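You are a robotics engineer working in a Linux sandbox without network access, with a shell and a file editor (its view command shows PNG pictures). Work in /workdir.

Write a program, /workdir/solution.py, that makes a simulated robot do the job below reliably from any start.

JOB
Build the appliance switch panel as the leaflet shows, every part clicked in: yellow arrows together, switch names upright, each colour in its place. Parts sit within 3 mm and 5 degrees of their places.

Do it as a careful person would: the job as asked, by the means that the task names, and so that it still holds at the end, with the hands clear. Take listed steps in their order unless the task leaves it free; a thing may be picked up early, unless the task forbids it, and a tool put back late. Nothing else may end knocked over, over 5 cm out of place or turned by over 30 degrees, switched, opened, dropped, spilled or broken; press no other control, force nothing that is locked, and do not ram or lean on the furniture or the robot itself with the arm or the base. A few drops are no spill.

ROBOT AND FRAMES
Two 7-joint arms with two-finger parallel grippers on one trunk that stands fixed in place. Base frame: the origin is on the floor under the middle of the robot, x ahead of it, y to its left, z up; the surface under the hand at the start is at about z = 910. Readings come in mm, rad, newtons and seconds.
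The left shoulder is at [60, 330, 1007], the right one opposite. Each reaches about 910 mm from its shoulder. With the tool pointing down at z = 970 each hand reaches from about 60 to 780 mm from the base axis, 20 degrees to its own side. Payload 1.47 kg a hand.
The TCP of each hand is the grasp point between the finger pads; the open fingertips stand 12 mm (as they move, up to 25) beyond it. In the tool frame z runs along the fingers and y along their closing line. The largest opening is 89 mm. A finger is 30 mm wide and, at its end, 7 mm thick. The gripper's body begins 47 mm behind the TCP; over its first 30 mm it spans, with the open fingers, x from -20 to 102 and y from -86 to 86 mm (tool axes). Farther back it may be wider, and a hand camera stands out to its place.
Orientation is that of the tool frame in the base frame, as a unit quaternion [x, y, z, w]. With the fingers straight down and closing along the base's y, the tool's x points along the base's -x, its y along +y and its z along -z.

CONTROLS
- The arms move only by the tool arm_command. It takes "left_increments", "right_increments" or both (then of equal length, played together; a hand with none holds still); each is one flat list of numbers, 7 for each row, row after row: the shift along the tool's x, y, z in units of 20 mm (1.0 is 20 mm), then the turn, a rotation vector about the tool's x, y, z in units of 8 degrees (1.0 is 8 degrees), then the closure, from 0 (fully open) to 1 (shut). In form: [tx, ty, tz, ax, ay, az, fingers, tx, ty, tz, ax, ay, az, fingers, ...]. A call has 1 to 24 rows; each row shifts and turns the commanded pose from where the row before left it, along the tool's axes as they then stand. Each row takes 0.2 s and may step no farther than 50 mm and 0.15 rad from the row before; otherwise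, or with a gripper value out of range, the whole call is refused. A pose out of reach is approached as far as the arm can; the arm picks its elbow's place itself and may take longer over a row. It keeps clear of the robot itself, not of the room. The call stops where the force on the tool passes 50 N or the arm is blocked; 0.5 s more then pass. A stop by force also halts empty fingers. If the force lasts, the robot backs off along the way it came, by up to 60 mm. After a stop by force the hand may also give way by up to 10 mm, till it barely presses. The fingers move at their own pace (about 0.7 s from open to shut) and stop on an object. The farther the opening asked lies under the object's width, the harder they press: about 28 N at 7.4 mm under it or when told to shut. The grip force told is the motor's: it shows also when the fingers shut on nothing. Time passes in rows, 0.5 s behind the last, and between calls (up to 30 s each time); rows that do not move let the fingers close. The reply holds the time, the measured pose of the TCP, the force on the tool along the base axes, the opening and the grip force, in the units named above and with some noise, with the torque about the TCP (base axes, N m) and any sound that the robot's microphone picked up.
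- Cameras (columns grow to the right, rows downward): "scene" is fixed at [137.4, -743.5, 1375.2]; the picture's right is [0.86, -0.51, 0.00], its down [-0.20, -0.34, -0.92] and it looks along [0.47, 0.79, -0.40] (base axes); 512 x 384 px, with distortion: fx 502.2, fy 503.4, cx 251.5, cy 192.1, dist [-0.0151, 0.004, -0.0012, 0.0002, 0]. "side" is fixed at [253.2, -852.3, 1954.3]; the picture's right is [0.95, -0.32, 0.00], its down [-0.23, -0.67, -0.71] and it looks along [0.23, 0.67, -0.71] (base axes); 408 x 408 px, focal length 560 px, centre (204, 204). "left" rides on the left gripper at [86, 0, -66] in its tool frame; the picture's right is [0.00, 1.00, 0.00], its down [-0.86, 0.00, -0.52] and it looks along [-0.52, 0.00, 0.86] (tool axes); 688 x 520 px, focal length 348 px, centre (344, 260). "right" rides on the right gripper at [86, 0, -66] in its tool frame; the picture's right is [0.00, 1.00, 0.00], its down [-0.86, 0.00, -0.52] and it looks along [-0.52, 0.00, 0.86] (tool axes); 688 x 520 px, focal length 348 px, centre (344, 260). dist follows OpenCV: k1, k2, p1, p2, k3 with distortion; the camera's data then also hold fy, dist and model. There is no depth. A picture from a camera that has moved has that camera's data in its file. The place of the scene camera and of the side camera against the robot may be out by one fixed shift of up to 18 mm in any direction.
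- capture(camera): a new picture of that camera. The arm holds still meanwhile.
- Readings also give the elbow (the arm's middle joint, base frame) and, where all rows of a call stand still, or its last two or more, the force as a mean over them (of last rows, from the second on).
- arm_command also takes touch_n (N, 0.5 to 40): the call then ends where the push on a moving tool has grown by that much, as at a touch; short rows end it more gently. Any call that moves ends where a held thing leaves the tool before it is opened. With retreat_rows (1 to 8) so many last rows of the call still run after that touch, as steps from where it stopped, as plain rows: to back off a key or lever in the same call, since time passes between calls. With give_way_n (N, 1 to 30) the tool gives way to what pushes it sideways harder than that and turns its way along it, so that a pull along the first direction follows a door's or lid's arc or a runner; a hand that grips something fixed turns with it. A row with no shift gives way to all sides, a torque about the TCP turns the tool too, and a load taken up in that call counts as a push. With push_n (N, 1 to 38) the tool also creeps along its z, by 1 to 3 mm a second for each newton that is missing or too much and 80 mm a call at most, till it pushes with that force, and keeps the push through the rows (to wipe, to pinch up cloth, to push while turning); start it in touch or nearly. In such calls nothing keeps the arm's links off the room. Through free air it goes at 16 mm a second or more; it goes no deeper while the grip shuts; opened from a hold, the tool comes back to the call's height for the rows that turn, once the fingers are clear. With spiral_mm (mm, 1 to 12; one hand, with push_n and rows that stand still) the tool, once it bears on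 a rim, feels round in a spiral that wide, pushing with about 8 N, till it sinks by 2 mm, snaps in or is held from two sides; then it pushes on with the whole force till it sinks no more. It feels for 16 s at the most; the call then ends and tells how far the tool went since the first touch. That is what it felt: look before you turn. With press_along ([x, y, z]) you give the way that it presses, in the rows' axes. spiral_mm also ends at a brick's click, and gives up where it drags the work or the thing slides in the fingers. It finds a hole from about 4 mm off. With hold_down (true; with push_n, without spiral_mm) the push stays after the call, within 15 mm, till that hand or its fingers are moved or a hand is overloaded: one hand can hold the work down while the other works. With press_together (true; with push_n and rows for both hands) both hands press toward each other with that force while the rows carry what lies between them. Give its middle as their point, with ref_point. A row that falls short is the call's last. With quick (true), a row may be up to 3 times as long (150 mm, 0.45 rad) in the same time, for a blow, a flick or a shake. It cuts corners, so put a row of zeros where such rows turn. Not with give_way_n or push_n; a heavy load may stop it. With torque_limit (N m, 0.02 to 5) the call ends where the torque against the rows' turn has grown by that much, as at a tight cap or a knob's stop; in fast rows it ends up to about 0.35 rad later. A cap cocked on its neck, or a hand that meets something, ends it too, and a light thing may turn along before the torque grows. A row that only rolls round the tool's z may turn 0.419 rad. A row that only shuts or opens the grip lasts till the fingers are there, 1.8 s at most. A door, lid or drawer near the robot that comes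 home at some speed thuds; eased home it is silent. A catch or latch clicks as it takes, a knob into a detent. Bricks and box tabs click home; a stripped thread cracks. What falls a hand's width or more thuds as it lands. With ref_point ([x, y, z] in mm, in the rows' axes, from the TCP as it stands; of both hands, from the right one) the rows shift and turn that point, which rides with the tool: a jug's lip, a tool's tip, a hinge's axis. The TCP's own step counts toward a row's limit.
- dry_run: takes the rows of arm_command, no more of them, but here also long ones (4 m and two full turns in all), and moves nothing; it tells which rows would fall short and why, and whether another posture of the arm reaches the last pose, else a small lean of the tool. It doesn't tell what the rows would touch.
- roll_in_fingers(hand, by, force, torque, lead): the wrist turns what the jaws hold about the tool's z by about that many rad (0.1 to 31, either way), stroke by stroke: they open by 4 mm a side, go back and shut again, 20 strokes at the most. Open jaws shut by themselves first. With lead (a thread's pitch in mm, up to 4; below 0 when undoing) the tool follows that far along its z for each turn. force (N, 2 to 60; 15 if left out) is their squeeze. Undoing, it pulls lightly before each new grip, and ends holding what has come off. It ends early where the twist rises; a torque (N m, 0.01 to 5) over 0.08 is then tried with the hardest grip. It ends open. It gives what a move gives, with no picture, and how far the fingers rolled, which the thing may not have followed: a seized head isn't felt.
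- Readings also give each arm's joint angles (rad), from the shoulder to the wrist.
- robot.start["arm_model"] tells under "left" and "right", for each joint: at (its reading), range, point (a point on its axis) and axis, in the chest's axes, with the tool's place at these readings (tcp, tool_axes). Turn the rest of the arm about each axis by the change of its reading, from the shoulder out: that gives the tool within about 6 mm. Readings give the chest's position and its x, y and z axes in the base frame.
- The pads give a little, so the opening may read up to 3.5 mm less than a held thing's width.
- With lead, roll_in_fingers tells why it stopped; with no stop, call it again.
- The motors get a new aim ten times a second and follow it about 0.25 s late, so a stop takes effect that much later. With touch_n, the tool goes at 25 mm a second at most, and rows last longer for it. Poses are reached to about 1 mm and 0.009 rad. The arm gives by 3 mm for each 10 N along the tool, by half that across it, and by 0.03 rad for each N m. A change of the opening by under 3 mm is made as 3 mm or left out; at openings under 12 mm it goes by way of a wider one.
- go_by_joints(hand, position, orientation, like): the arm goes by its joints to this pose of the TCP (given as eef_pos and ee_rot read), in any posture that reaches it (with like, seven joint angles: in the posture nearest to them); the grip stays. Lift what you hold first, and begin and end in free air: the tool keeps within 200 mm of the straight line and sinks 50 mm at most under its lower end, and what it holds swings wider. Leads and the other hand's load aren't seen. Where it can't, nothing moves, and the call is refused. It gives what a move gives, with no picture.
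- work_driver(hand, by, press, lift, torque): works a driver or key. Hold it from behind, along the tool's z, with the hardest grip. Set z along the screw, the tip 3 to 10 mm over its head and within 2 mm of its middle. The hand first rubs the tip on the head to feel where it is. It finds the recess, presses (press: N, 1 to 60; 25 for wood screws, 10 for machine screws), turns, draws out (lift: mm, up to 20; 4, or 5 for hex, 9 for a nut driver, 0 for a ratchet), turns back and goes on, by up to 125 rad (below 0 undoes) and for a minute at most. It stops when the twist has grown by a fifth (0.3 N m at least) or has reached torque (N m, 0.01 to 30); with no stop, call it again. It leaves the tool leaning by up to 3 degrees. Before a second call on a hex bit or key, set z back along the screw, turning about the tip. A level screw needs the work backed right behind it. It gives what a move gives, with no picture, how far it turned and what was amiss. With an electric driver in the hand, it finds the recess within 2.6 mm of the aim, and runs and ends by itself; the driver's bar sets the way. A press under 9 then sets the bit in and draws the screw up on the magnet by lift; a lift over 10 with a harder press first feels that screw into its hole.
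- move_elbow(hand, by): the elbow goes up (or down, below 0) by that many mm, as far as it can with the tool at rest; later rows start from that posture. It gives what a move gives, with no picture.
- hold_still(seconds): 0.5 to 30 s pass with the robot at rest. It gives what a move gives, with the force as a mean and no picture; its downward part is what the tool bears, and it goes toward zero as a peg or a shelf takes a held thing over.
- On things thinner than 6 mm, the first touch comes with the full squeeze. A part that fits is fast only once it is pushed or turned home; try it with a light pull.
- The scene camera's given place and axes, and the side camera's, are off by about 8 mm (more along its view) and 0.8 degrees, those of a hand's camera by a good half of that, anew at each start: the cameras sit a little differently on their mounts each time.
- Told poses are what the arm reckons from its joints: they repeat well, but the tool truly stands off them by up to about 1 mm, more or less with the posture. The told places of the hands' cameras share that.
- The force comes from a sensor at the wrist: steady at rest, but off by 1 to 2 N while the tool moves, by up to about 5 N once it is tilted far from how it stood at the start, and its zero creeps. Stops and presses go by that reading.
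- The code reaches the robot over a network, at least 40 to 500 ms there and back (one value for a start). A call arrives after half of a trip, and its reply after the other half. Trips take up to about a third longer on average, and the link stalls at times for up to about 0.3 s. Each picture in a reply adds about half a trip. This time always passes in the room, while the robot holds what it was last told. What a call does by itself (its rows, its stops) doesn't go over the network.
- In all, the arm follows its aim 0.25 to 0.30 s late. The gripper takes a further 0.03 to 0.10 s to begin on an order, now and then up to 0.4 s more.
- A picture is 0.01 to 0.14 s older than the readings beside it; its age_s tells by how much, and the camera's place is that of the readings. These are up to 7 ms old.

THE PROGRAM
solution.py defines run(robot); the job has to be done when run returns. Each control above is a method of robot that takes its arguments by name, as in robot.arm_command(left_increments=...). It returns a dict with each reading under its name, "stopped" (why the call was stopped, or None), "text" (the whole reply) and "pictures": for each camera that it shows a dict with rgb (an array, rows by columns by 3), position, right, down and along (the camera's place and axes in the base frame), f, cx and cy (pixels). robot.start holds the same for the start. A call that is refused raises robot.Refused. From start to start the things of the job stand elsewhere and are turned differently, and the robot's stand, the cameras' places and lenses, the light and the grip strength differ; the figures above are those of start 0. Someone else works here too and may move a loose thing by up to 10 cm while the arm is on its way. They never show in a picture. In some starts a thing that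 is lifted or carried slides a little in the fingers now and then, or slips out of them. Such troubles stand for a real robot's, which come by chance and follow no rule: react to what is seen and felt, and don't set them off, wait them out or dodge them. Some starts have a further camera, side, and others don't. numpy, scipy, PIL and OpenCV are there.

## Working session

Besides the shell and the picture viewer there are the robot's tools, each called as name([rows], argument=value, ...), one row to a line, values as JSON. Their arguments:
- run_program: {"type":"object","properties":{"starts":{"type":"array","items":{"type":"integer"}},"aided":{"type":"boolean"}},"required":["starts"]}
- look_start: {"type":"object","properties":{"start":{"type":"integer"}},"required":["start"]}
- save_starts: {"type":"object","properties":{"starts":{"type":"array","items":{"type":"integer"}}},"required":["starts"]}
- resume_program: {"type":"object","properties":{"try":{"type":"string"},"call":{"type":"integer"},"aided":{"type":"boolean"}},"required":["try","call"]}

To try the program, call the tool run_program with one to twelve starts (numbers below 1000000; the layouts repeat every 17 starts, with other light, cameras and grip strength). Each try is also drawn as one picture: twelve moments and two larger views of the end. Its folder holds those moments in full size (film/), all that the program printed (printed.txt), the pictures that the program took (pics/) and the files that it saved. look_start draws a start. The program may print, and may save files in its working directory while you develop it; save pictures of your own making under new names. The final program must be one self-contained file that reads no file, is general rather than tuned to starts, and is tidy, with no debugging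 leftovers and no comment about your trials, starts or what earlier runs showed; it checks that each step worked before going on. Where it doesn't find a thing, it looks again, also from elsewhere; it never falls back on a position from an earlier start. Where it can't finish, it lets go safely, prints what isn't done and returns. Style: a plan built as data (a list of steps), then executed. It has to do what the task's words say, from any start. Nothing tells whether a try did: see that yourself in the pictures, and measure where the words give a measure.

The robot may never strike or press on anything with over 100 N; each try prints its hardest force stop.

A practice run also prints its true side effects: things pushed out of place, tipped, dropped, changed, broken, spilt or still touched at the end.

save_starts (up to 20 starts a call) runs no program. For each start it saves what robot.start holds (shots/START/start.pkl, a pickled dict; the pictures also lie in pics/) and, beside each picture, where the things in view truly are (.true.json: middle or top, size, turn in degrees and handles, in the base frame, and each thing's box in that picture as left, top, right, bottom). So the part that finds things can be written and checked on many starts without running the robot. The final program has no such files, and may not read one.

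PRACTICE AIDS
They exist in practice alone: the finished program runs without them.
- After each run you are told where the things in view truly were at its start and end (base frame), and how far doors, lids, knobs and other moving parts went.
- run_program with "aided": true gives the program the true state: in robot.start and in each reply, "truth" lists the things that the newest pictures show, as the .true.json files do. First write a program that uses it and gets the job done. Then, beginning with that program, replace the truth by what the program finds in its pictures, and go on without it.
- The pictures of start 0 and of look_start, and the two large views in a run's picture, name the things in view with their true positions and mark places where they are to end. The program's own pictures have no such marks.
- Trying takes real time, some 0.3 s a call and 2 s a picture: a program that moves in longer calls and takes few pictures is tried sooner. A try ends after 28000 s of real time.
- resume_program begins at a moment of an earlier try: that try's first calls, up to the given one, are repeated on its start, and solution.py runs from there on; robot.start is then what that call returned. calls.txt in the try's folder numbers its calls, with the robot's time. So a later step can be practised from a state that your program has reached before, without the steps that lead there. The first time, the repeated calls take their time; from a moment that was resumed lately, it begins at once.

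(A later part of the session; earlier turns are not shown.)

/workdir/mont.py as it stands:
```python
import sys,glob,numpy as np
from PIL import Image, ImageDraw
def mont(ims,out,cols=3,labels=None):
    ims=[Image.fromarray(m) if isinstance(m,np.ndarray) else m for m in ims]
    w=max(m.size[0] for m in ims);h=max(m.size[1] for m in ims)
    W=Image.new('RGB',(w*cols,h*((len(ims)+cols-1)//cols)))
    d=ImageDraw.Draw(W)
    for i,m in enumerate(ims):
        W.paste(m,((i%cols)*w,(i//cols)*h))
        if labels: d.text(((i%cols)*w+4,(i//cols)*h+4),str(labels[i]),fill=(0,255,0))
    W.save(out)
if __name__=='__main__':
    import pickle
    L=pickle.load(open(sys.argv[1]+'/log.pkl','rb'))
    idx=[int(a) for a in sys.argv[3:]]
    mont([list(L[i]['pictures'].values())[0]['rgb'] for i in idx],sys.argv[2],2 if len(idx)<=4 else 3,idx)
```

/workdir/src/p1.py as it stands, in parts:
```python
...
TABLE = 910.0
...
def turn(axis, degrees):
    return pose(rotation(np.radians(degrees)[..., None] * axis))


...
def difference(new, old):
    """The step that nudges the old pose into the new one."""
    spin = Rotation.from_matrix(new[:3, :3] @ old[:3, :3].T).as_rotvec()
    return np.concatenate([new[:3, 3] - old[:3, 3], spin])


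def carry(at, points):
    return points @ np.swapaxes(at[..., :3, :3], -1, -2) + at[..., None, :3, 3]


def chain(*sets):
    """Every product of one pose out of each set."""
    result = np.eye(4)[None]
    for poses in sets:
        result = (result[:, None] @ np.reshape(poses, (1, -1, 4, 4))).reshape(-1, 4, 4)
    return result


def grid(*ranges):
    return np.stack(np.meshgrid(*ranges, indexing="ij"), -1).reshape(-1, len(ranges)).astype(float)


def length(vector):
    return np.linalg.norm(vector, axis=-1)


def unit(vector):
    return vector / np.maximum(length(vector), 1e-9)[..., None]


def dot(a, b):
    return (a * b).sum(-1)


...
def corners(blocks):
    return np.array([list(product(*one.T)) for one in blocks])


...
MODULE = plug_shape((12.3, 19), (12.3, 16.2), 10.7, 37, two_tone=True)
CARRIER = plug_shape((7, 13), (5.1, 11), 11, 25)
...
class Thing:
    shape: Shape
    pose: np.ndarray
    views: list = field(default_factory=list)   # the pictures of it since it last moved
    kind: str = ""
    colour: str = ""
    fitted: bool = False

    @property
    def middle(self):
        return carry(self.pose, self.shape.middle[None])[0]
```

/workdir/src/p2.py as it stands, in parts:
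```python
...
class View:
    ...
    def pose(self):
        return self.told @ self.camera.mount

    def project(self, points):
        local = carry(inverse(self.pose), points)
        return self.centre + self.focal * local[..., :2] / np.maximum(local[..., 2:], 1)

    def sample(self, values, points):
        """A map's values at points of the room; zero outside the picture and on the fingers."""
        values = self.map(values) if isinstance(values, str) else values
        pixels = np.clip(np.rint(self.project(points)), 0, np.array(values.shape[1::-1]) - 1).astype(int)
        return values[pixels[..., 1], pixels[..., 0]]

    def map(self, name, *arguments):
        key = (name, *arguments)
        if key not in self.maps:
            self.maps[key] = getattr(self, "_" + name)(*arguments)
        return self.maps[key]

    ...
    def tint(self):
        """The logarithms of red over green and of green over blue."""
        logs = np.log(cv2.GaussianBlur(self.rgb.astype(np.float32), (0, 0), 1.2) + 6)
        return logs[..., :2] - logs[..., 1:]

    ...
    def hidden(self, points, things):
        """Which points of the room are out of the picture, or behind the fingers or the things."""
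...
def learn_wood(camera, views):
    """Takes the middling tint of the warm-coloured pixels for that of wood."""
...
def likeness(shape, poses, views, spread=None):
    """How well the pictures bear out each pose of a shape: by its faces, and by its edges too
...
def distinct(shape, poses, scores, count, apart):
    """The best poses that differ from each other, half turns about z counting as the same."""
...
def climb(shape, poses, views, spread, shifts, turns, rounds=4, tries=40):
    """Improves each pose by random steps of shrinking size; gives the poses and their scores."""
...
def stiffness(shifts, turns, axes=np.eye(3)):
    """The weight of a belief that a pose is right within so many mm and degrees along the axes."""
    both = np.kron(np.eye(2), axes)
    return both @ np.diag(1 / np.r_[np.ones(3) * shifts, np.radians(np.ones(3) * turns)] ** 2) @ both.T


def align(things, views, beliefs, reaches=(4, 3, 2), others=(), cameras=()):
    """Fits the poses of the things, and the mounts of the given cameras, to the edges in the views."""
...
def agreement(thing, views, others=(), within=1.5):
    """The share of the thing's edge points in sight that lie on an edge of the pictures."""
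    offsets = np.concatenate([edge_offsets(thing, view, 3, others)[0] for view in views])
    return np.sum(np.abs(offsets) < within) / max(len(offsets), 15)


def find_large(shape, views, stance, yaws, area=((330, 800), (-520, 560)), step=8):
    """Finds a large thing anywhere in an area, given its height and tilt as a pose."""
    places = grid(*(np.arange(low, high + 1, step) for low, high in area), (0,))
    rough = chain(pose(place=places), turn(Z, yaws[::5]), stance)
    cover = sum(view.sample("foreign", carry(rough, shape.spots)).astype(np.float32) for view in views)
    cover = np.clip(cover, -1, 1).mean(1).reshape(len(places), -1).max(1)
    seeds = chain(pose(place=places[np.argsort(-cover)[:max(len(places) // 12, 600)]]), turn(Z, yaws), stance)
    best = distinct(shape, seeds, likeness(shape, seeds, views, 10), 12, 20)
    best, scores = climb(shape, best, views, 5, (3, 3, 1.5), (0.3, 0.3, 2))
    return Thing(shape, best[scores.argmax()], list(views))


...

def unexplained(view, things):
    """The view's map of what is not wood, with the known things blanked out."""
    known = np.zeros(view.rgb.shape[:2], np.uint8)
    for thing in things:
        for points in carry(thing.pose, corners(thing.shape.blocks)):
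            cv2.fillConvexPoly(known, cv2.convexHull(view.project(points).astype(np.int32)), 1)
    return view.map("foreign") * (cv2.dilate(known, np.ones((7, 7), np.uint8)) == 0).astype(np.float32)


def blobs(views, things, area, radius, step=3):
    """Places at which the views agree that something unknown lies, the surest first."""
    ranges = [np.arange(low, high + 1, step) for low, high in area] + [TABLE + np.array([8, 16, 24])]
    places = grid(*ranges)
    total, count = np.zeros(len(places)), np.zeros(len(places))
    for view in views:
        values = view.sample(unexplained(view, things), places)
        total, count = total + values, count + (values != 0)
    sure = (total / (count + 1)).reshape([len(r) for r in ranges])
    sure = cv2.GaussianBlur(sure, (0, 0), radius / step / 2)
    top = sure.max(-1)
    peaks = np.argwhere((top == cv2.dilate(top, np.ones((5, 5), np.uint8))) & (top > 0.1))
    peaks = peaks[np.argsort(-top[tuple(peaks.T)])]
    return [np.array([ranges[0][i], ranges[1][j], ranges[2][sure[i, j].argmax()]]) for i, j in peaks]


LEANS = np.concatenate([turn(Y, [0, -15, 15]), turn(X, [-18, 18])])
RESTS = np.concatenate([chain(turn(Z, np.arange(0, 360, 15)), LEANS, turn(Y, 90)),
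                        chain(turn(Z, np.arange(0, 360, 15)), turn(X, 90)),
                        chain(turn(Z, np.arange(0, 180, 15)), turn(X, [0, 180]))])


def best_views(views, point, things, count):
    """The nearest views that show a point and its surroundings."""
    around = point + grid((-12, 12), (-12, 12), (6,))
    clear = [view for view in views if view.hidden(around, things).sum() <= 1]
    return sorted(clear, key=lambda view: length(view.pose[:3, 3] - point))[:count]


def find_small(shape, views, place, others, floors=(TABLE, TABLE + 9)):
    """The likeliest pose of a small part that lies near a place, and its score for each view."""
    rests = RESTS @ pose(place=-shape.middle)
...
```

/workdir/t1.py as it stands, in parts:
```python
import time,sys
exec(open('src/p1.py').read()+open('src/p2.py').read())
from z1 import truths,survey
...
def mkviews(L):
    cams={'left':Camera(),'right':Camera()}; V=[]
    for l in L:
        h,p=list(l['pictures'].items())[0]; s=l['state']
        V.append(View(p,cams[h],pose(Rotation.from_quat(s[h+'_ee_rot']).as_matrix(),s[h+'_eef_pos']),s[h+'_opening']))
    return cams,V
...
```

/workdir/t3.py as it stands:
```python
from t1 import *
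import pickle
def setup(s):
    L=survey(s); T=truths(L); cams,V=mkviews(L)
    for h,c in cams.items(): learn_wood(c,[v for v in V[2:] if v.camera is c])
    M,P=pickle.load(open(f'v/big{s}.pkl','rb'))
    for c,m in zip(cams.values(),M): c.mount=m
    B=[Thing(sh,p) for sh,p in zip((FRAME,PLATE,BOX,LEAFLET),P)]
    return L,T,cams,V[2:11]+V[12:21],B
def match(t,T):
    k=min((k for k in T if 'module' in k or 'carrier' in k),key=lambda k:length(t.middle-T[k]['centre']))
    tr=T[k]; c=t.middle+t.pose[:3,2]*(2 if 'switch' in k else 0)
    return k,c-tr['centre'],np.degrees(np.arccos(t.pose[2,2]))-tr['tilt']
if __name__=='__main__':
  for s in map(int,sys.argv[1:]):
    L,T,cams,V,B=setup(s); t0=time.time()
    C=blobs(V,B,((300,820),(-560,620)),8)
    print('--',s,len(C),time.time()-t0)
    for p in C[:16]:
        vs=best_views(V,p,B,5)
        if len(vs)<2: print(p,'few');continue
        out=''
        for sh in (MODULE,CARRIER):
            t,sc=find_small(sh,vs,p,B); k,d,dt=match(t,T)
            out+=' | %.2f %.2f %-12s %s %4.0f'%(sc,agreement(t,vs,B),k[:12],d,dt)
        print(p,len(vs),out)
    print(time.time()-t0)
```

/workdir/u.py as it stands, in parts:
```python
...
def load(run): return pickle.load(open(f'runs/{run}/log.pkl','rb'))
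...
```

View /workdir/v/a.png

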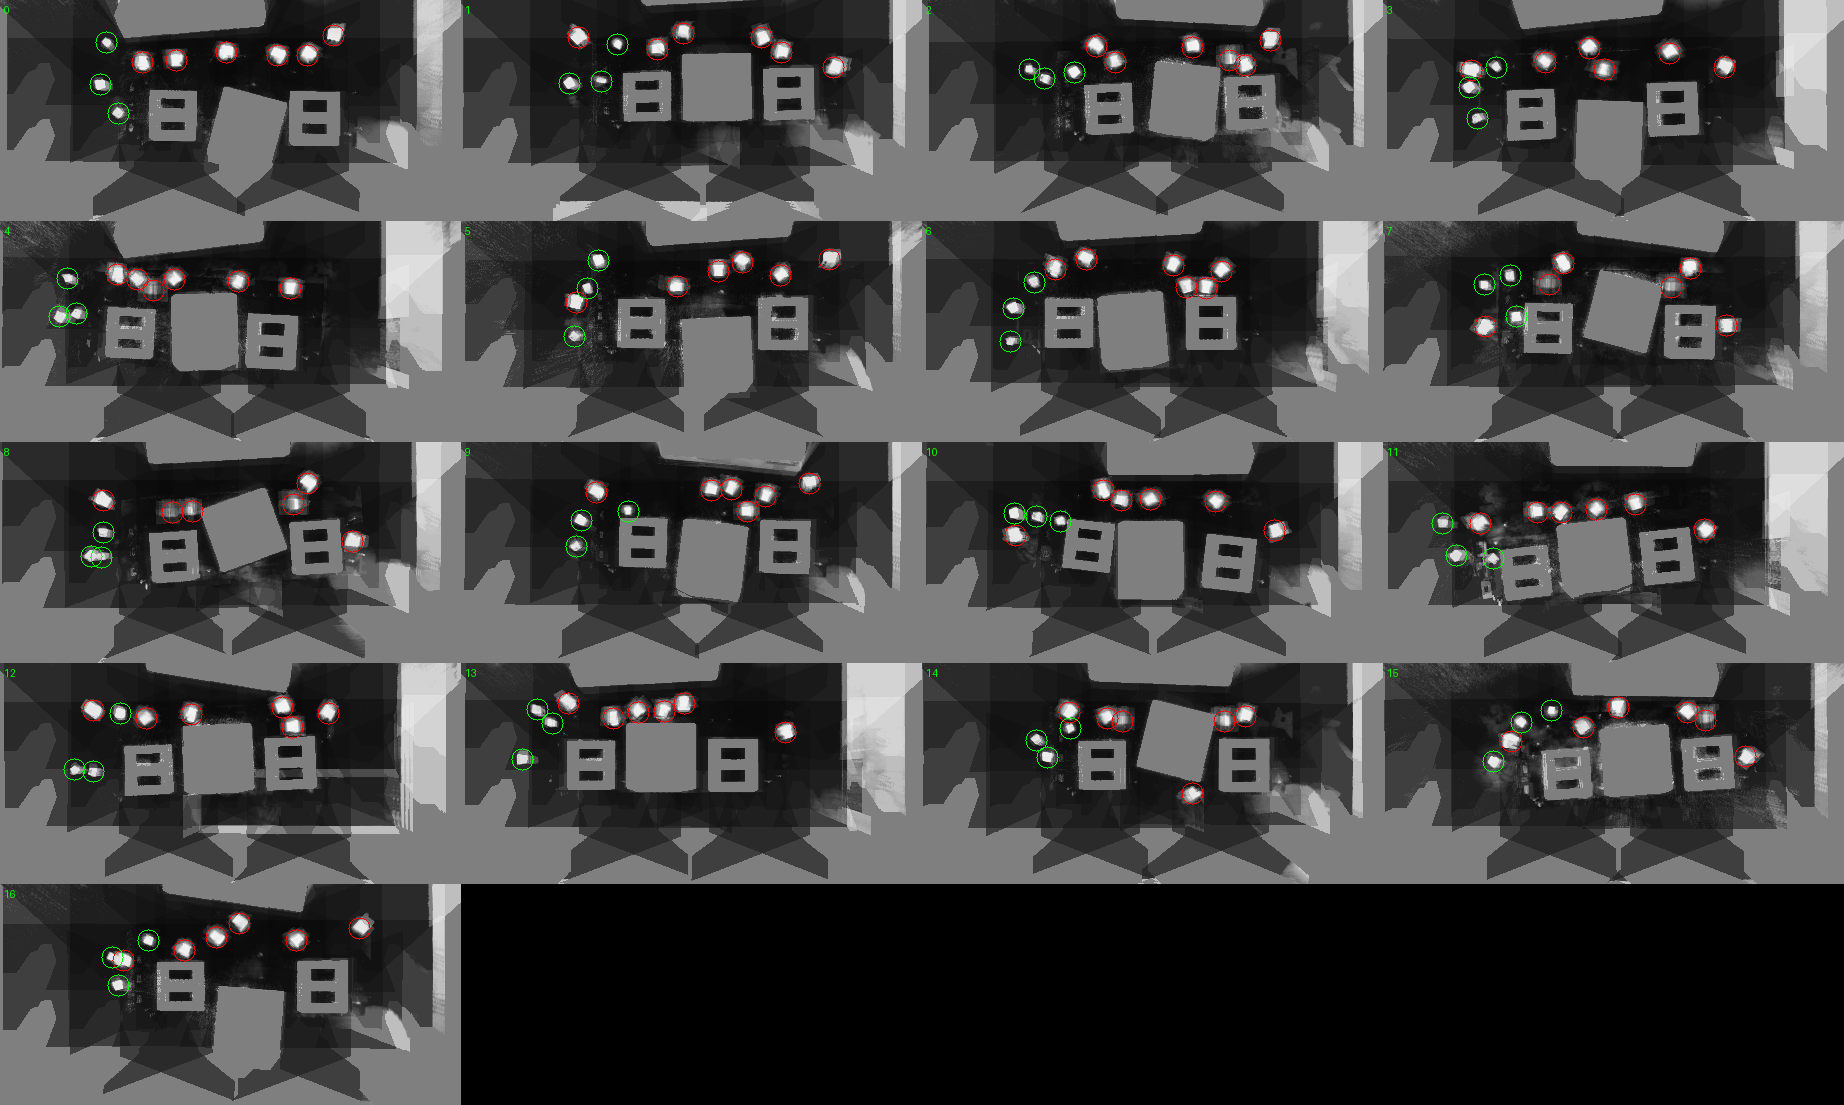

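```bash
cd /workdir; python3 - <<'EOF'
s=open('src/p2.py').read()
i=s.index('def unexplained')
s=s[:i]+'''def unexplained(view, things):
    """The view's map of what is not wood, with the known things blanked out."""
    known = np.zeros(view.rgb.shape[:2], np.uint8)
    for thing in things:
        for points in carry(thing.pose, corners(thing.shape.blocks)):
            cv2.fillConvexPoly(known, cv2.convexHull(view.project(points).astype(np.int32)), 1)
    return view.map("foreign") * (cv2.dilate(known, np.ones((7, 7), np.uint8)) == 0).astype(np.float32)


def foreignness(views, things, places):
    """From -1 where the views agree on wood to 1 where they agree on something unknown."""
    values = np.array([view.sample(unexplained(view, things), places) for view in views])
    return values.sum(0) / (np.count_nonzero(values, 0) + 1)


def blobs(views, things, area, heights, step=3):
    """Places at which something unknown seems to lie, the surest first."""
    ranges = [np.arange(low, high + 1, step) for low, high in area] + [TABLE + np.array(heights)]
    sure = foreignness(views, things, grid(*ranges)).reshape([len(r) for r in ranges])
    sure = cv2.GaussianBlur(sure, (0, 0), 1.3).max(-1)
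    sure -= np.maximum(cv2.erode(cv2.blur(sure, (5, 5)), np.ones((19, 19), np.uint8)), -0.4)
    places, merit = grid(*ranges[:2], (TABLE + 12,)), cv2.GaussianBlur(sure, (0, 0), 1).ravel()
    found = []
    while merit.max() > 0.45 and len(found) < 24:
        found.append(places[merit.argmax()])
        merit[length(places - found[-1]) < 22] = 0
    return found


LEANS = np.concatenate([turn(Y, [0, -15, 15]), turn(X, [-18, 18])])
RESTS = np.concatenate([chain(turn(Z, np.arange(0, 360, 15)), LEANS, turn(Y, 90)),
                        chain(turn(Z, np.arange(0, 360, 15)), turn(X, 90)),
                        chain(turn(Z, np.arange(0, 180, 15)), turn(X, [0, 180]))])


def resting(shape, attitudes):
    """Poses in which the shape rests on the plane z = 0, with its middle over the origin."""
    poses = attitudes @ pose(place=-shape.middle)
    poses[..., 2, 3] -= carry(poses, shape.corners)[..., 2].min(-1)
    return poses


def best_views(views, point, things, count=5):
    """The nearest views that show a point and its surroundings."""
    around = point + grid((-12, 12), (-12, 12), (10,))
    clear = [view for view in views if view.hidden(around, things).sum() <= 1]
    return sorted(clear, key=lambda view: length(view.pose[:3, 3] - point))[:count]


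def find_small(shape, views, places, others):
    """The likeliest pose of a small part that rests at one of the places, and its score."""
    spread = int(np.clip(np.median([5 * view.focal / length(view.pose[:3, 3] - places[0]) for view in views]), 7, 11))
    seeds = chain(pose(place=places), resting(shape, RESTS))
    best = distinct(shape, seeds, likeness(shape, seeds, views, spread | 1), 30, 8)
    best, scores = climb(shape, best, views, 5, (2, 2, 2), (5, 5, 5))
    best, scores = climb(shape, distinct(shape, best, scores, 10, 4), views, 3, (1, 1, 1), (3, 3, 3))
    trials = [Thing(shape, at) for at in distinct(shape, best, scores, 4, 3)]
    for trial in trials:
        align([trial], views, [stiffness(3, 8)], (3, 2, 2), others)
    scores = likeness(shape, np.array([trial.pose for trial in trials]), views, 2) / len(views)
    return trials[scores.argmax()], scores.max()


def near(place, reach=6):
    """Places on the table and on the parts board around a place."""
    steps = np.arange(-reach, reach + 1, 6)
    return grid(place[0] + steps, place[1] + steps, (TABLE, TABLE + 9))


def find_parts(shape, count, views, known, area):
    """Up to so many small parts of a shape, which lie on the table or on the board."""
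    found, heights = [], (8, 17) if shape is CARRIER else (14, 23, 36)
    for _ in range(2):
        trials = []
        for place in blobs(views, known + found, area, heights) if len(found) < count else []:
            shown = best_views(views, place, known + found)
            if len(shown) > 1:
                trials.append(find_small(shape, shown, near(place), known + found))
        for trial, score in sorted(trials, key=lambda pair: -pair[1]):
            trial.score = score
            if score > 0.6 and len(found) < count and all(length(trial.middle - old.middle) > 17 for old in found):
                found.append(trial)
    return found


FACE = grid(np.arange(-10.5, 11, 1.5), np.arange(-17.25, 18, 1.5), (0,))


def painted(*patches):
    """Red over green, green over blue and lightness on a module's face, against its white."""
    colours = np.zeros((len(FACE), 3))
    for x, y, colour in patches:
        colours[(np.abs(FACE[:, 0]) < x) & (y[0] < FACE[:, 1]) & (FACE[:, 1] < y[1])] = colour
    return colours


ROCKERS = {"red": (1.0, 0.1, -1.1), "blue": (-0.45, -0.45, -0.6), "black": (0, 0, -1.1)}
FACES = {colour + " switch": painted((8.2, (-14.2, 5.8), paint), (9, (7.5, 12), (0, 0, -0.3)),
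                                     (4, (14, 17), (0.5, 0.6, -0.4))) for colour, paint in ROCKERS.items()}
FACES["fuse module"] = painted((5.6, (-11.5, 11.5), (0, 0, -1.1)))
CARRIER_REDS = {"black fuse carrier": 0.0, "brown fuse carrier": 0.42, "red fuse carrier": 1.0}


def read_face(module, views, others):
    """Names a module by its face and turns its pose so that y points to the lamp, if views show it."""
    options = [(name, module.pose @ turn(Z, yaw)) for name in FACES for yaw in (0, 180)]
    misfits, weight = np.zeros(len(options)), 0
    for view in views:
        sight = view.pose[:3, 3] - module.pose[:3, 3]
        pixels = (dot(unit(sight), module.pose[:3, 2]) - 0.2) * (view.focal / length(sight)) ** 2
        if pixels > 0 and view.hidden(carry(module.pose, FACE), others).mean() < 0.1:
            colours, weight = np.dstack([view.tint(), view.map("shade")[..., 1]]), weight + pixels
            for i, (name, at) in enumerate(options):
                gaps = view.sample(colours, carry(at, FACE)) - FACES[name]
                misfits[i] += pixels * np.mean(np.abs(gaps - np.median(gaps, 0)) * (1, 1, 0.6))
    name, at = options[misfits.argmin()]
    module.misfits = misfits / max(weight, 1e-9), weight
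    if weight > 0.3:
        module.name, module.pose = name, at
    return weight > 1.5


def read_colour(carrier, views, others):
    """Names a fuse carrier by its colour."""
    spots, reds = carry(carrier.pose, CARRIER.spots), []
    for view in views:
        tints = view.sample(view.tint() - view.camera.wood_tint, spots[~view.hidden(spots, [carrier, *others])])
        reds += list(tints[:, 0] + 0.26)
    carrier.misfits = np.percentile(reds, [25, 50, 75]) if reds else None
    if len(reds) > 8:
        carrier.name = min(CARRIER_REDS, key=lambda name: abs(CARRIER_REDS[name] - np.median(reds)))
    return len(reds) > 8
'''
open('src/p2.py','w').write(s)
s=open('src/p1.py').read()
s=s.replace('''    views: list = field(default_factory=list)   # the pictures of it since it last moved
    kind: str = ""
    colour: str = ""
    fitted: bool = False
''','''    name: str = ""
    views: list = field(default_factory=list)   # the close pictures of it since it last moved
''')
open('src/p1.py','w').write(s)
s=open('src/p2.py').read()
s=s.replace("return Thing(shape, best[scores.argmax()], list(views))","return Thing(shape, best[scores.argmax()])")
open('src/p2.py','w').write(s)
EOF
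cat > t5.py <<'EOF'
from t3 import *
np.set_printoptions(precision=2)
for s in map(int,sys.argv[1:]):
    L,T,cams,V,B=setup(s); t0=time.time(); y=T['switch parts board']['centre'][1]
    area=((300,850),(y-560,y+600))
    M=find_parts(MODULE,6,V,B,area); C=find_parts(CARRIER,3,V,B+M,area)
    print('--',s,len(M),len(C),'%.0f'%(time.time()-t0))
    for t in M+C:
        O=[o for o in B+M+C if o is not t]; vs=best_views(V,t.middle,O)
        (read_face if t.shape is MODULE else read_colour)(t,V,O)
        k,d,dt=match(t,T); bad=length(d)>2.5 or abs(dt)>5 or t.name[:8]!=k[:8]
        if t.shape is MODULE:
            m=np.sort(t.misfits[0][:7]); e='w %.1f m %.3f %.3f'%(t.misfits[1],m[0],m[1])
        else: e=t.misfits
        if bad or t.shape is CARRIER or t.score<.8: print('  ','BAD' if bad else '   ','%.2f %.2f %-12s %-12s %s %4.0f'%(t.score,agreement(t,vs,O),k[:12],t.name[:12],np.round(d,1),dt),e,flush=True)
    pickle.dump([(t.shape is MODULE,t.pose,match(t,T)[0]) for t in M+C],open(f'v/small{s}.pkl','wb'))
EOF
export OMP_NUM_THREADS=1 OPENBLAS_NUM_THREADS=1; (python3 t5.py 0 1 2 3 4 5 6 7 8 > /tmp/a.txt 2>&1 &) ; python3 t5.py 9 10 11 12 13 14 15 16 > /tmp/b.txt 2>&1; sleep 15; cat /tmp/a.txt /tmp/b.txt
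```

```text
-- 0 6 3 12
   BAD 1.22 0.93 fuse module1              [ 1.1 -0.4  0.7]   -2 w 0.0 m 0.000 0.000
   BAD 1.06 0.89 black switch              [ 0.7  0.  -0.4]   -2 w 0.0 m 0.000 0.000
   BAD 1.01 0.94 fuse module2              [ 0.9 -0.8  1.2]   -2 w 0.0 m 0.000 0.000
       0.97 0.84 red fuse car red fuse car [ 0.1 -0.1 -1. ]    1 [0.58 0.77 1.04]
   BAD 0.77 0.63 black fuse c black fuse c [ 0.9 -1.1 -2.7]   37 [0.11 0.14 0.19]
   BAD 0.63 0.82 brown fuse c brown fuse c [-0.2  0.5 -2.5]   -2 [0.34 0.42 0.47]
-- 1 6 3 11
   BAD 1.15 0.92 red switch m              [ 0.7 -1.9  0.5]   -1 w 0.0 m 0.000 0.000
       0.94 0.84 red fuse car red fuse car [ 0.7 -0.4 -1.1]   -4 [0.61 0.82 1.08]
   BAD 0.79 0.89 black fuse c brown fuse c [ 0.8 -1.2 -1.4]   -3 [0.13 0.21 0.25]
   BAD 0.74 0.77 brown fuse c brown fuse c [ 0.9 -0.8  2.1]  169 [0.29 0.4  0.46]
-- 2 6 3 8
   BAD 1.12 0.93 fuse module2              [ 1.4  1.8 -1.6]   -3 w 0.0 m 0.000 0.000
   BAD 1.10 0.91 red switch m              [ 0.1  0.5 -1.6]   -2 w 0.0 m 0.000 0.000
   BAD 0.96 0.90 red fuse car red fuse car [-0.   0.5 -1. ]   -6 [0.59 0.83 1.05]
   BAD 0.87 0.91 brown fuse c brown fuse c [ 0.2  0.4 -1.1]   -5 [0.3  0.36 0.44]
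       0.72 0.83 black fuse c black fuse c [ 0.1  0.4 -1. ]   -4 [0.12 0.16 0.22]
-- 3 6 3 9
   BAD 1.18 0.92 fuse module2              [0.4 0.1 0.8]   -2 w 0.0 m 0.000 0.000
   BAD 1.11 0.91 blue switch               [-0.  -0.9  0.1]   -2 w 0.0 m 0.000 0.000
   BAD 0.85 0.84 red fuse car brown fuse c [ 0.4  1.  -1.1]    7 [0.55 0.7  0.98]
   BAD 0.84 0.88 black fuse c black fuse c [ 0.1  0.4 -0. ]   -6 [0.11 0.19 0.22]
       0.75 0.82 brown fuse c brown fuse c [-0.8  0.2 -1.2]    5 [0.33 0.45 0.5 ]
-- 4 6 3 10
   BAD 1.00 0.89 fuse module2              [-0.2 -1.4 -0.6]   -3 w 0.2 m 0.077 0.101
   BAD 0.90 0.84 blue switch  blue switch  [ 0.8 -0.7  0.4]    8 w 6.9 m 0.139 0.212
       0.86 0.94 red fuse car red fuse car [-0.9 -1.6 -0.8]   -1 [0.5  0.79 1.18]
   BAD 0.81 0.90 brown fuse c brown fuse c [-0.1 -0.8 -0.4]    7 [0.29 0.36 0.44]
   BAD 0.61 0.83 black fuse c brown fuse c [-0.5 -0.7 -1.9]   -8 [0.13 0.23 0.27]
-- 5 6 3 8
   BAD 1.19 0.96 fuse module0              [-0.3 -0.3 -0.1]   -2 w 0.0 m 0.000 0.000
   BAD 1.18 0.98 fuse module2              [-0.6 -0.4 -1.2]   -2 w 0.0 m 0.000 0.000
   BAD 1.07 0.93 fuse module1              [-0.4  0.2 -0.1]   -1 w 0.2 m 0.076 0.102
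   BAD 1.06 0.96 red switch m              [0.2 0.4 0.3]   -1 w 0.0 m 0.000 0.000
       0.92 0.85 red fuse car red fuse car [-0.4 -0.6 -0.5]    2 [0.66 1.   1.24]
       0.82 0.92 brown fuse c brown fuse c [-0.7  0.4 -0.3]    1 [0.21 0.34 0.46]
   BAD 0.75 0.74 black fuse c black fuse c [3.4 0.7 2.5]   87 [0.12 0.13 0.17]
-- 6 6 3 11
   BAD 1.09 0.89 fuse module2              [ 1.  -0.2  0.3]   -2 w 0.2 m 0.058 0.091
   BAD 1.07 0.87 blue switch               [ 0.7 -0.6 -0.1]   -2 w 0.0 m 0.000 0.000
   BAD 0.96 0.90 fuse module1              [ 0.3 -0.1  0.6]   -3 w 0.2 m 0.082 0.105
       0.99 0.92 red fuse car red fuse car [ 1.1  0.2 -0.1]   -1 [0.51 0.73 1.04]
       0.88 0.92 brown fuse c brown fuse c [ 0.6 -0.3 -0.2]    0 [0.29 0.36 0.43]
   BAD 0.67 0.74 black fuse c black fuse c [ 1.1 -2.1  2.9]   87 [0.13 0.14 0.18]
-- 7 6 3 12
       0.95 0.92 red fuse car red fuse car [-1.3  0.9  0.8]    1 [0.56 0.73 0.97]
   BAD 0.85 0.85 brown fuse c brown fuse c [-1.4  0.3 -0.5]    6 [0.26 0.36 0.45]
       0.77 0.83 black fuse c black fuse c [-2.1  0.5 -1.1]    4 [0.09 0.2  0.24]
-- 8 6 3 10
   BAD 1.21 0.94 red switch m              [0.2 0.8 0.8]   -1 w 0.0 m 0.000 0.000
   BAD 0.91 0.86 red fuse car red fuse car [-0.8 -0.6  1.3]    7 [0.6  0.88 1.13]
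       0.88 0.95 brown fuse c brown fuse c [-0.2  0.9 -0.1]    0 [0.31 0.41 0.45]
   BAD 0.87 0.77 black fuse c black fuse c [ 1.9 -2.4  6. ]   91 [0.14 0.2  0.26]
-- 9 6 3 11
   BAD 1.17 0.92 fuse module0              [0.  0.1 0.9]   -2 w 0.0 m 0.084 0.098
   BAD 1.15 0.94 black switch              [1.1 0.8 0.2]   -1 w 0.3 m 0.122 0.125
   BAD 1.02 0.91 blue switch               [1.1 0.5 0.6]   -2 w 0.0 m 0.000 0.000
   BAD 1.18 0.88 red fuse car red fuse car [0.3 1.1 0.2]    9 [0.54 0.73 0.87]
   BAD 0.82 0.68 black fuse c black fuse c [ 2.1  0.6 -0.4]   76 [0.11 0.12 0.16]
   BAD 0.71 0.89 brown fuse c brown fuse c [0.1 0.4 0.6]    6 [0.3  0.35 0.42]
-- 10 6 3 13
   BAD 1.19 0.89 red switch m              [ 0.2  0.1 -0.6]    2 w 0.0 m 0.180 0.183
   BAD 1.13 0.94 fuse module2              [-0.1 -0.3 -0.7]   -1 w 0.0 m 0.000 0.000
       0.98 0.88 red fuse car red fuse car [ 0.3  0.2 -2.3]    1 [0.56 0.86 1.09]
   BAD 0.89 0.78 brown fuse c brown fuse c [-1.1 -3.   5.4]   75 [0.31 0.37 0.44]
       0.78 0.91 black fuse c black fuse c [ 0.2 -0.7 -1.9]    2 [0.12 0.18 0.24]
-- 11 6 3 11
   BAD 1.10 0.94 red switch m              [-0.1 -0.   0.3]   -2 w 0.0 m 0.000 0.000
   BAD 1.01 0.90 fuse module2              [-0.  -1.5  1. ]   -2 w 0.2 m 0.075 0.099
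   BAD 0.95 0.91 fuse module1              [ 0.2 -0.5 -0.2]   -2 w 0.1 m 0.073 0.103
       0.96 0.96 red fuse car red fuse car [-1.1  0.  -0.5]   -3 [0.53 0.73 1.03]
       0.84 0.90 brown fuse c brown fuse c [-0.3  0.7 -1.3]   -1 [0.36 0.4  0.46]
       0.67 0.90 black fuse c black fuse c [-0.8  0.1 -0.3]   -4 [0.1  0.17 0.22]
-- 12 6 3 9
   BAD 0.94 0.85 red fuse car red fuse car [-1.1 -0.2 -1. ]   -7 [0.59 0.76 1.03]
   BAD 0.73 0.88 brown fuse c brown fuse c [-1.2  0.8 -0.7]   -5 [0.28 0.38 0.44]
   BAD 0.71 0.74 black fuse c black fuse c [-1.3 -1.  -0.7]   25 [0.12 0.13 0.21]
-- 13 6 3 10
   BAD 1.11 0.94 black switch              [ 1.2  1.3 -0.5]   -1 w 0.0 m 0.000 0.000
   BAD 1.06 0.92 fuse module2              [-0.  -0.3  0.1]   -1 w 0.3 m 0.054 0.090
   BAD 0.89 0.65 red fuse car red fuse car [4.9 0.2 5.9]   84 [0.78 0.84 1.13]
       0.81 0.85 black fuse c black fuse c [-0.2  1.3 -1.7]    2 [0.11 0.19 0.22]
   BAD 0.69 0.76 brown fuse c brown fuse c [0.1 0.9 0.9]   21 [0.33 0.43 0.47]
-- 14 6 3 8
   BAD 1.11 0.91 red switch m              [ 0.9 -0.3 -0.3]   -2 w 0.2 m 0.174 0.196
   BAD 1.08 0.96 fuse module2              [-0.1  0.6 -0.9]   -2 w 0.0 m 0.000 0.000
       0.96 0.93 red fuse car red fuse car [-0.3  0.2 -1.3]    4 [0.65 0.81 0.97]
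       0.82 0.88 brown fuse c brown fuse c [ 1.  -0.3 -0.9]    2 [0.34 0.37 0.42]
   BAD 0.64 0.88 black fuse c brown fuse c [ 0.4  0.6 -0.9]   -4 [0.13 0.21 0.25]
-- 15 6 3 11
   BAD 1.04 0.94 fuse module2              [-0.9  0.  -0.8]   -2 w 0.2 m 0.075 0.102
   BAD 0.96 0.77 red fuse car brown fuse c [-1.3 -0.4 -1. ]   -1 [0.48 0.66 0.96]
       0.83 0.77 black fuse c black fuse c [-0.6 -0.  -2.2]   -1 [0.09 0.14 0.25]
       0.66 0.82 brown fuse c brown fuse c [-0.7  0.3 -1.3]   -5 [0.27 0.35 0.44]
-- 16 6 3 11
   BAD 1.15 0.85 red switch m              [ 0.7  0.2 -0.2]   -4 w 0.0 m 0.179 0.182
   BAD 1.00 0.92 fuse module2              [ 0.  -1.1  1. ]   -1 w 0.3 m 0.071 0.102
       0.91 0.93 red fuse car red fuse car [-0.3 -0.4 -1.2]   -1 [0.59 0.82 1.03]
       0.79 0.91 brown fuse c brown fuse c [-0.1 -0.4 -0.3]   -2 [0.34 0.39 0.46]
       0.78 0.94 black fuse c black fuse c [ 0.1 -0.2 -0.7]    4 [0.13 0.18 0.25]
```

```bash
cd /workdir; cat > t6.py <<'EOF'
from t3 import *
from u import load
L=load('007_start8'); cams,V=mkviews(L)
_,T,c2,V2,B=setup(8)
for h,c in cams.items(): learn_wood(c,[v for v in V if v.camera is c])
print([list(l['pictures'])[0][0] for l in L])
fr,pl,bx=B[:3]
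flat=stiffness((5,5,.5),(.2,.2,3))
align([fr,pl,bx],V,[flat,flat,stiffness(5,3)],(14,12,10,8,6,4,3,3),cameras=list(cams.values()))
print([difference(c.mount,np.eye(4)) for c in cams.values()],[agreement(t,V,[bx]*(t is not bx)) for t in(fr,pl,bx)])
def zoom(v,t,r=42,k=4,O=()):
    c=v.project(t.middle[None])[0]; r=int(r*v.focal/length(v.pose[:3,3]-t.middle)/2)
    M=np.array([[1,0,-(c[0]-r)],[0,1,-(c[1]-r)]])*(170/r)
    im=cv2.warpAffine(v.rgb,M,(340,340),flags=cv2.INTER_CUBIC); im=(255*(im/255)**.6).astype('u1')
    P=carry(t.pose,t.shape.points); ok=~v.hidden(P,[t,*O])
    for q in v.project(P)[ok]@M[:,:2].T+M[:,2]: cv2.circle(im,(int(q[0]*8),int(q[1]*8)),10,(0,255,0),-1,cv2.LINE_AA,3)
    return im
if __name__=='__main__':
  ims=[]
  for name,idx,sh in (('brown fuse carrier',(17,18,19,20,21),CARRIER),('black fuse carrier',(12,13,14,15,16),CARRIER),('red fuse carrier',(12,13,14,15,16),CARRIER),('fuse module2',(34,35,36,37,38),MODULE),('black switch module',(5,6,7,0,3),MODULE)):
    vs=[V[i] for i in idx]; p=np.array(T[name]['centre'])
    t,sc=find_small(sh,vs,near(p),B); print(name,'%.2f'%sc,match(t,T),agreement(t,vs))
    for i in range(5):
        pr=[vs[i],vs[(i+2)%5]]; u,sc=find_small(sh,pr,near(p),B); print('    %.2f'%sc,match(u,T)[1:],agreement(u,pr))
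    ims+=[zoom(v,t,42 if sh is CARRIER else 64) for v in vs]
  mont(ims,'v/a.png',5)
EOF
python3 t6.py
```

```text
['l', 'l', 'l', 'l', 'l', 'l', 'l', 'l', 'l', 'l', 'l', 'l', 'l', 'l', 'l', 'l', 'l', 'l', 'l', 'l', 'l', 'l', 'r', 'r', 'r', 'r', 'r', 'r', 'r', 'r', 'r', 'r', 'r', 'r', 'r', 'r', 'r', 'r', 'r']
[array([ 1.1, -2.3,  9.8, -0. ,  0. , -0. ]), array([-2. , -1.2, -4.6, -0. ,  0. , -0. ])] [np.float64(0.9782135076252724), np.float64(0.8533872598584429), np.float64(0.8994360902255639)]
brown fuse carrier 0.86 ('brown fuse carrier', array([-0.5,  0.2, -1.1]), np.float64(1.5727892069576939)) 0.8205128205128205
    0.88 (array([-0.6,  1. ,  0.3]), np.float64(4.544982416250278)) 0.7131782945736435
    0.75 (array([-0.3,  0.3, -1.2]), np.float64(0.9866977369800765)) 0.847457627118644
    0.77 (array([-0.7, -0. ,  0.1]), np.float64(6.937009267145598)) 0.8592592592592593
    1.05 (array([-0.4,  0.1, -0.9]), np.float64(2.54744695618605)) 0.8347107438016529
    0.73 (array([-0.2,  0.3, -1.2]), np.float64(0.3301289666420928)) 0.8717948717948718
black fuse carrier 0.79 ('black fuse carrier', array([ 0.2,  0.9, -0.6]), np.float64(8.204379729278998)) 0.7649122807017544
    0.79 (array([ 0.4,  1.2, -2.1]), np.float64(-2.107097814833878)) 0.8151260504201681
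    0.78 (array([ 0. ,  0.7, -1. ]), np.float64(1.0186053877368977)) 0.8823529411764706
    0.79 (array([ 0. ,  0.4, -0.3]), np.float64(0.2574347739375611)) 0.7768595041322314
    0.90 (array([-0. ,  1.6,  0.2]), np.float64(13.147846567079256)) 0.7043478260869566
    0.85 (array([-0.1,  0.5, -0. ]), np.float64(0.4250910287957197)) 0.7596899224806202
red fuse carrier 0.89 ('red fuse carrier', array([-0.8, -0.6, -0.6]), np.float64(3.1871209953638413)) 0.7710843373493976
    0.88 (array([-0.5, -0.7, -0.4]), np.float64(8.237663208699956)) 0.7443609022556391
    0.88 (array([-0.8, -0.4, -0.3]), np.float64(3.5151609335243847)) 0.7985074626865671
    0.85 (array([-0.9, -1.1, -0.4]), np.float64(-0.2806092859169098)) 0.8076923076923077
    1.03 (array([-0.7, -0.6, -0.6]), np.float64(2.006080219734514)) 0.75
    0.82 (array([-0.7, -0. , -0.1]), np.float64(5.481766136464486)) 0.8106060606060606
fuse module2 1.14 ('fuse module2', array([0.9, 0.2, 0.2]), np.float64(-0.7615799729335606)) 0.8271186440677966
    1.18 (array([ 0.7,  1.5, -1.1]), np.float64(-6.699710243636304)) 0.8803418803418803
    1.11 (array([0.7, 0.6, 0.2]), np.float64(-1.3629431170285784)) 0.8461538461538461
    1.28 (array([0.7, 0.1, 0.7]), np.float64(0.23502374679345905)) 0.8211382113821138
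    0.88 (array([-0.2,  1.6,  0.5]), np.float64(-6.513527943134974)) 0.8151260504201681
    1.35 (array([0.9, 0.1, 0.6]), np.float64(-0.037035058240789454)) 0.8934426229508197
black switch module 0.86 ('black switch module', array([-0.1,  0.8,  0.5]), np.float64(0.4622587782187403)) 0.9321428571428572
    0.85 (array([-0. ,  0.6,  1. ]), np.float64(1.0811087179400243)) 0.957983193277311
    0.88 (array([-0.6,  0.3, -0. ]), np.float64(1.2061592485261585)) 0.978494623655914
    1.01 (array([0.1, 1. , 0.4]), np.float64(0.34121364554676004)) 0.9432624113475178
    0.79 (array([-0.2,  1.9, -2.6]), np.float64(95.13913358160902)) 0.7692307692307693
    1.00 (array([-0.4,  0.9,  0.9]), np.float64(0.6347330556233055)) 0.9758064516129032
```

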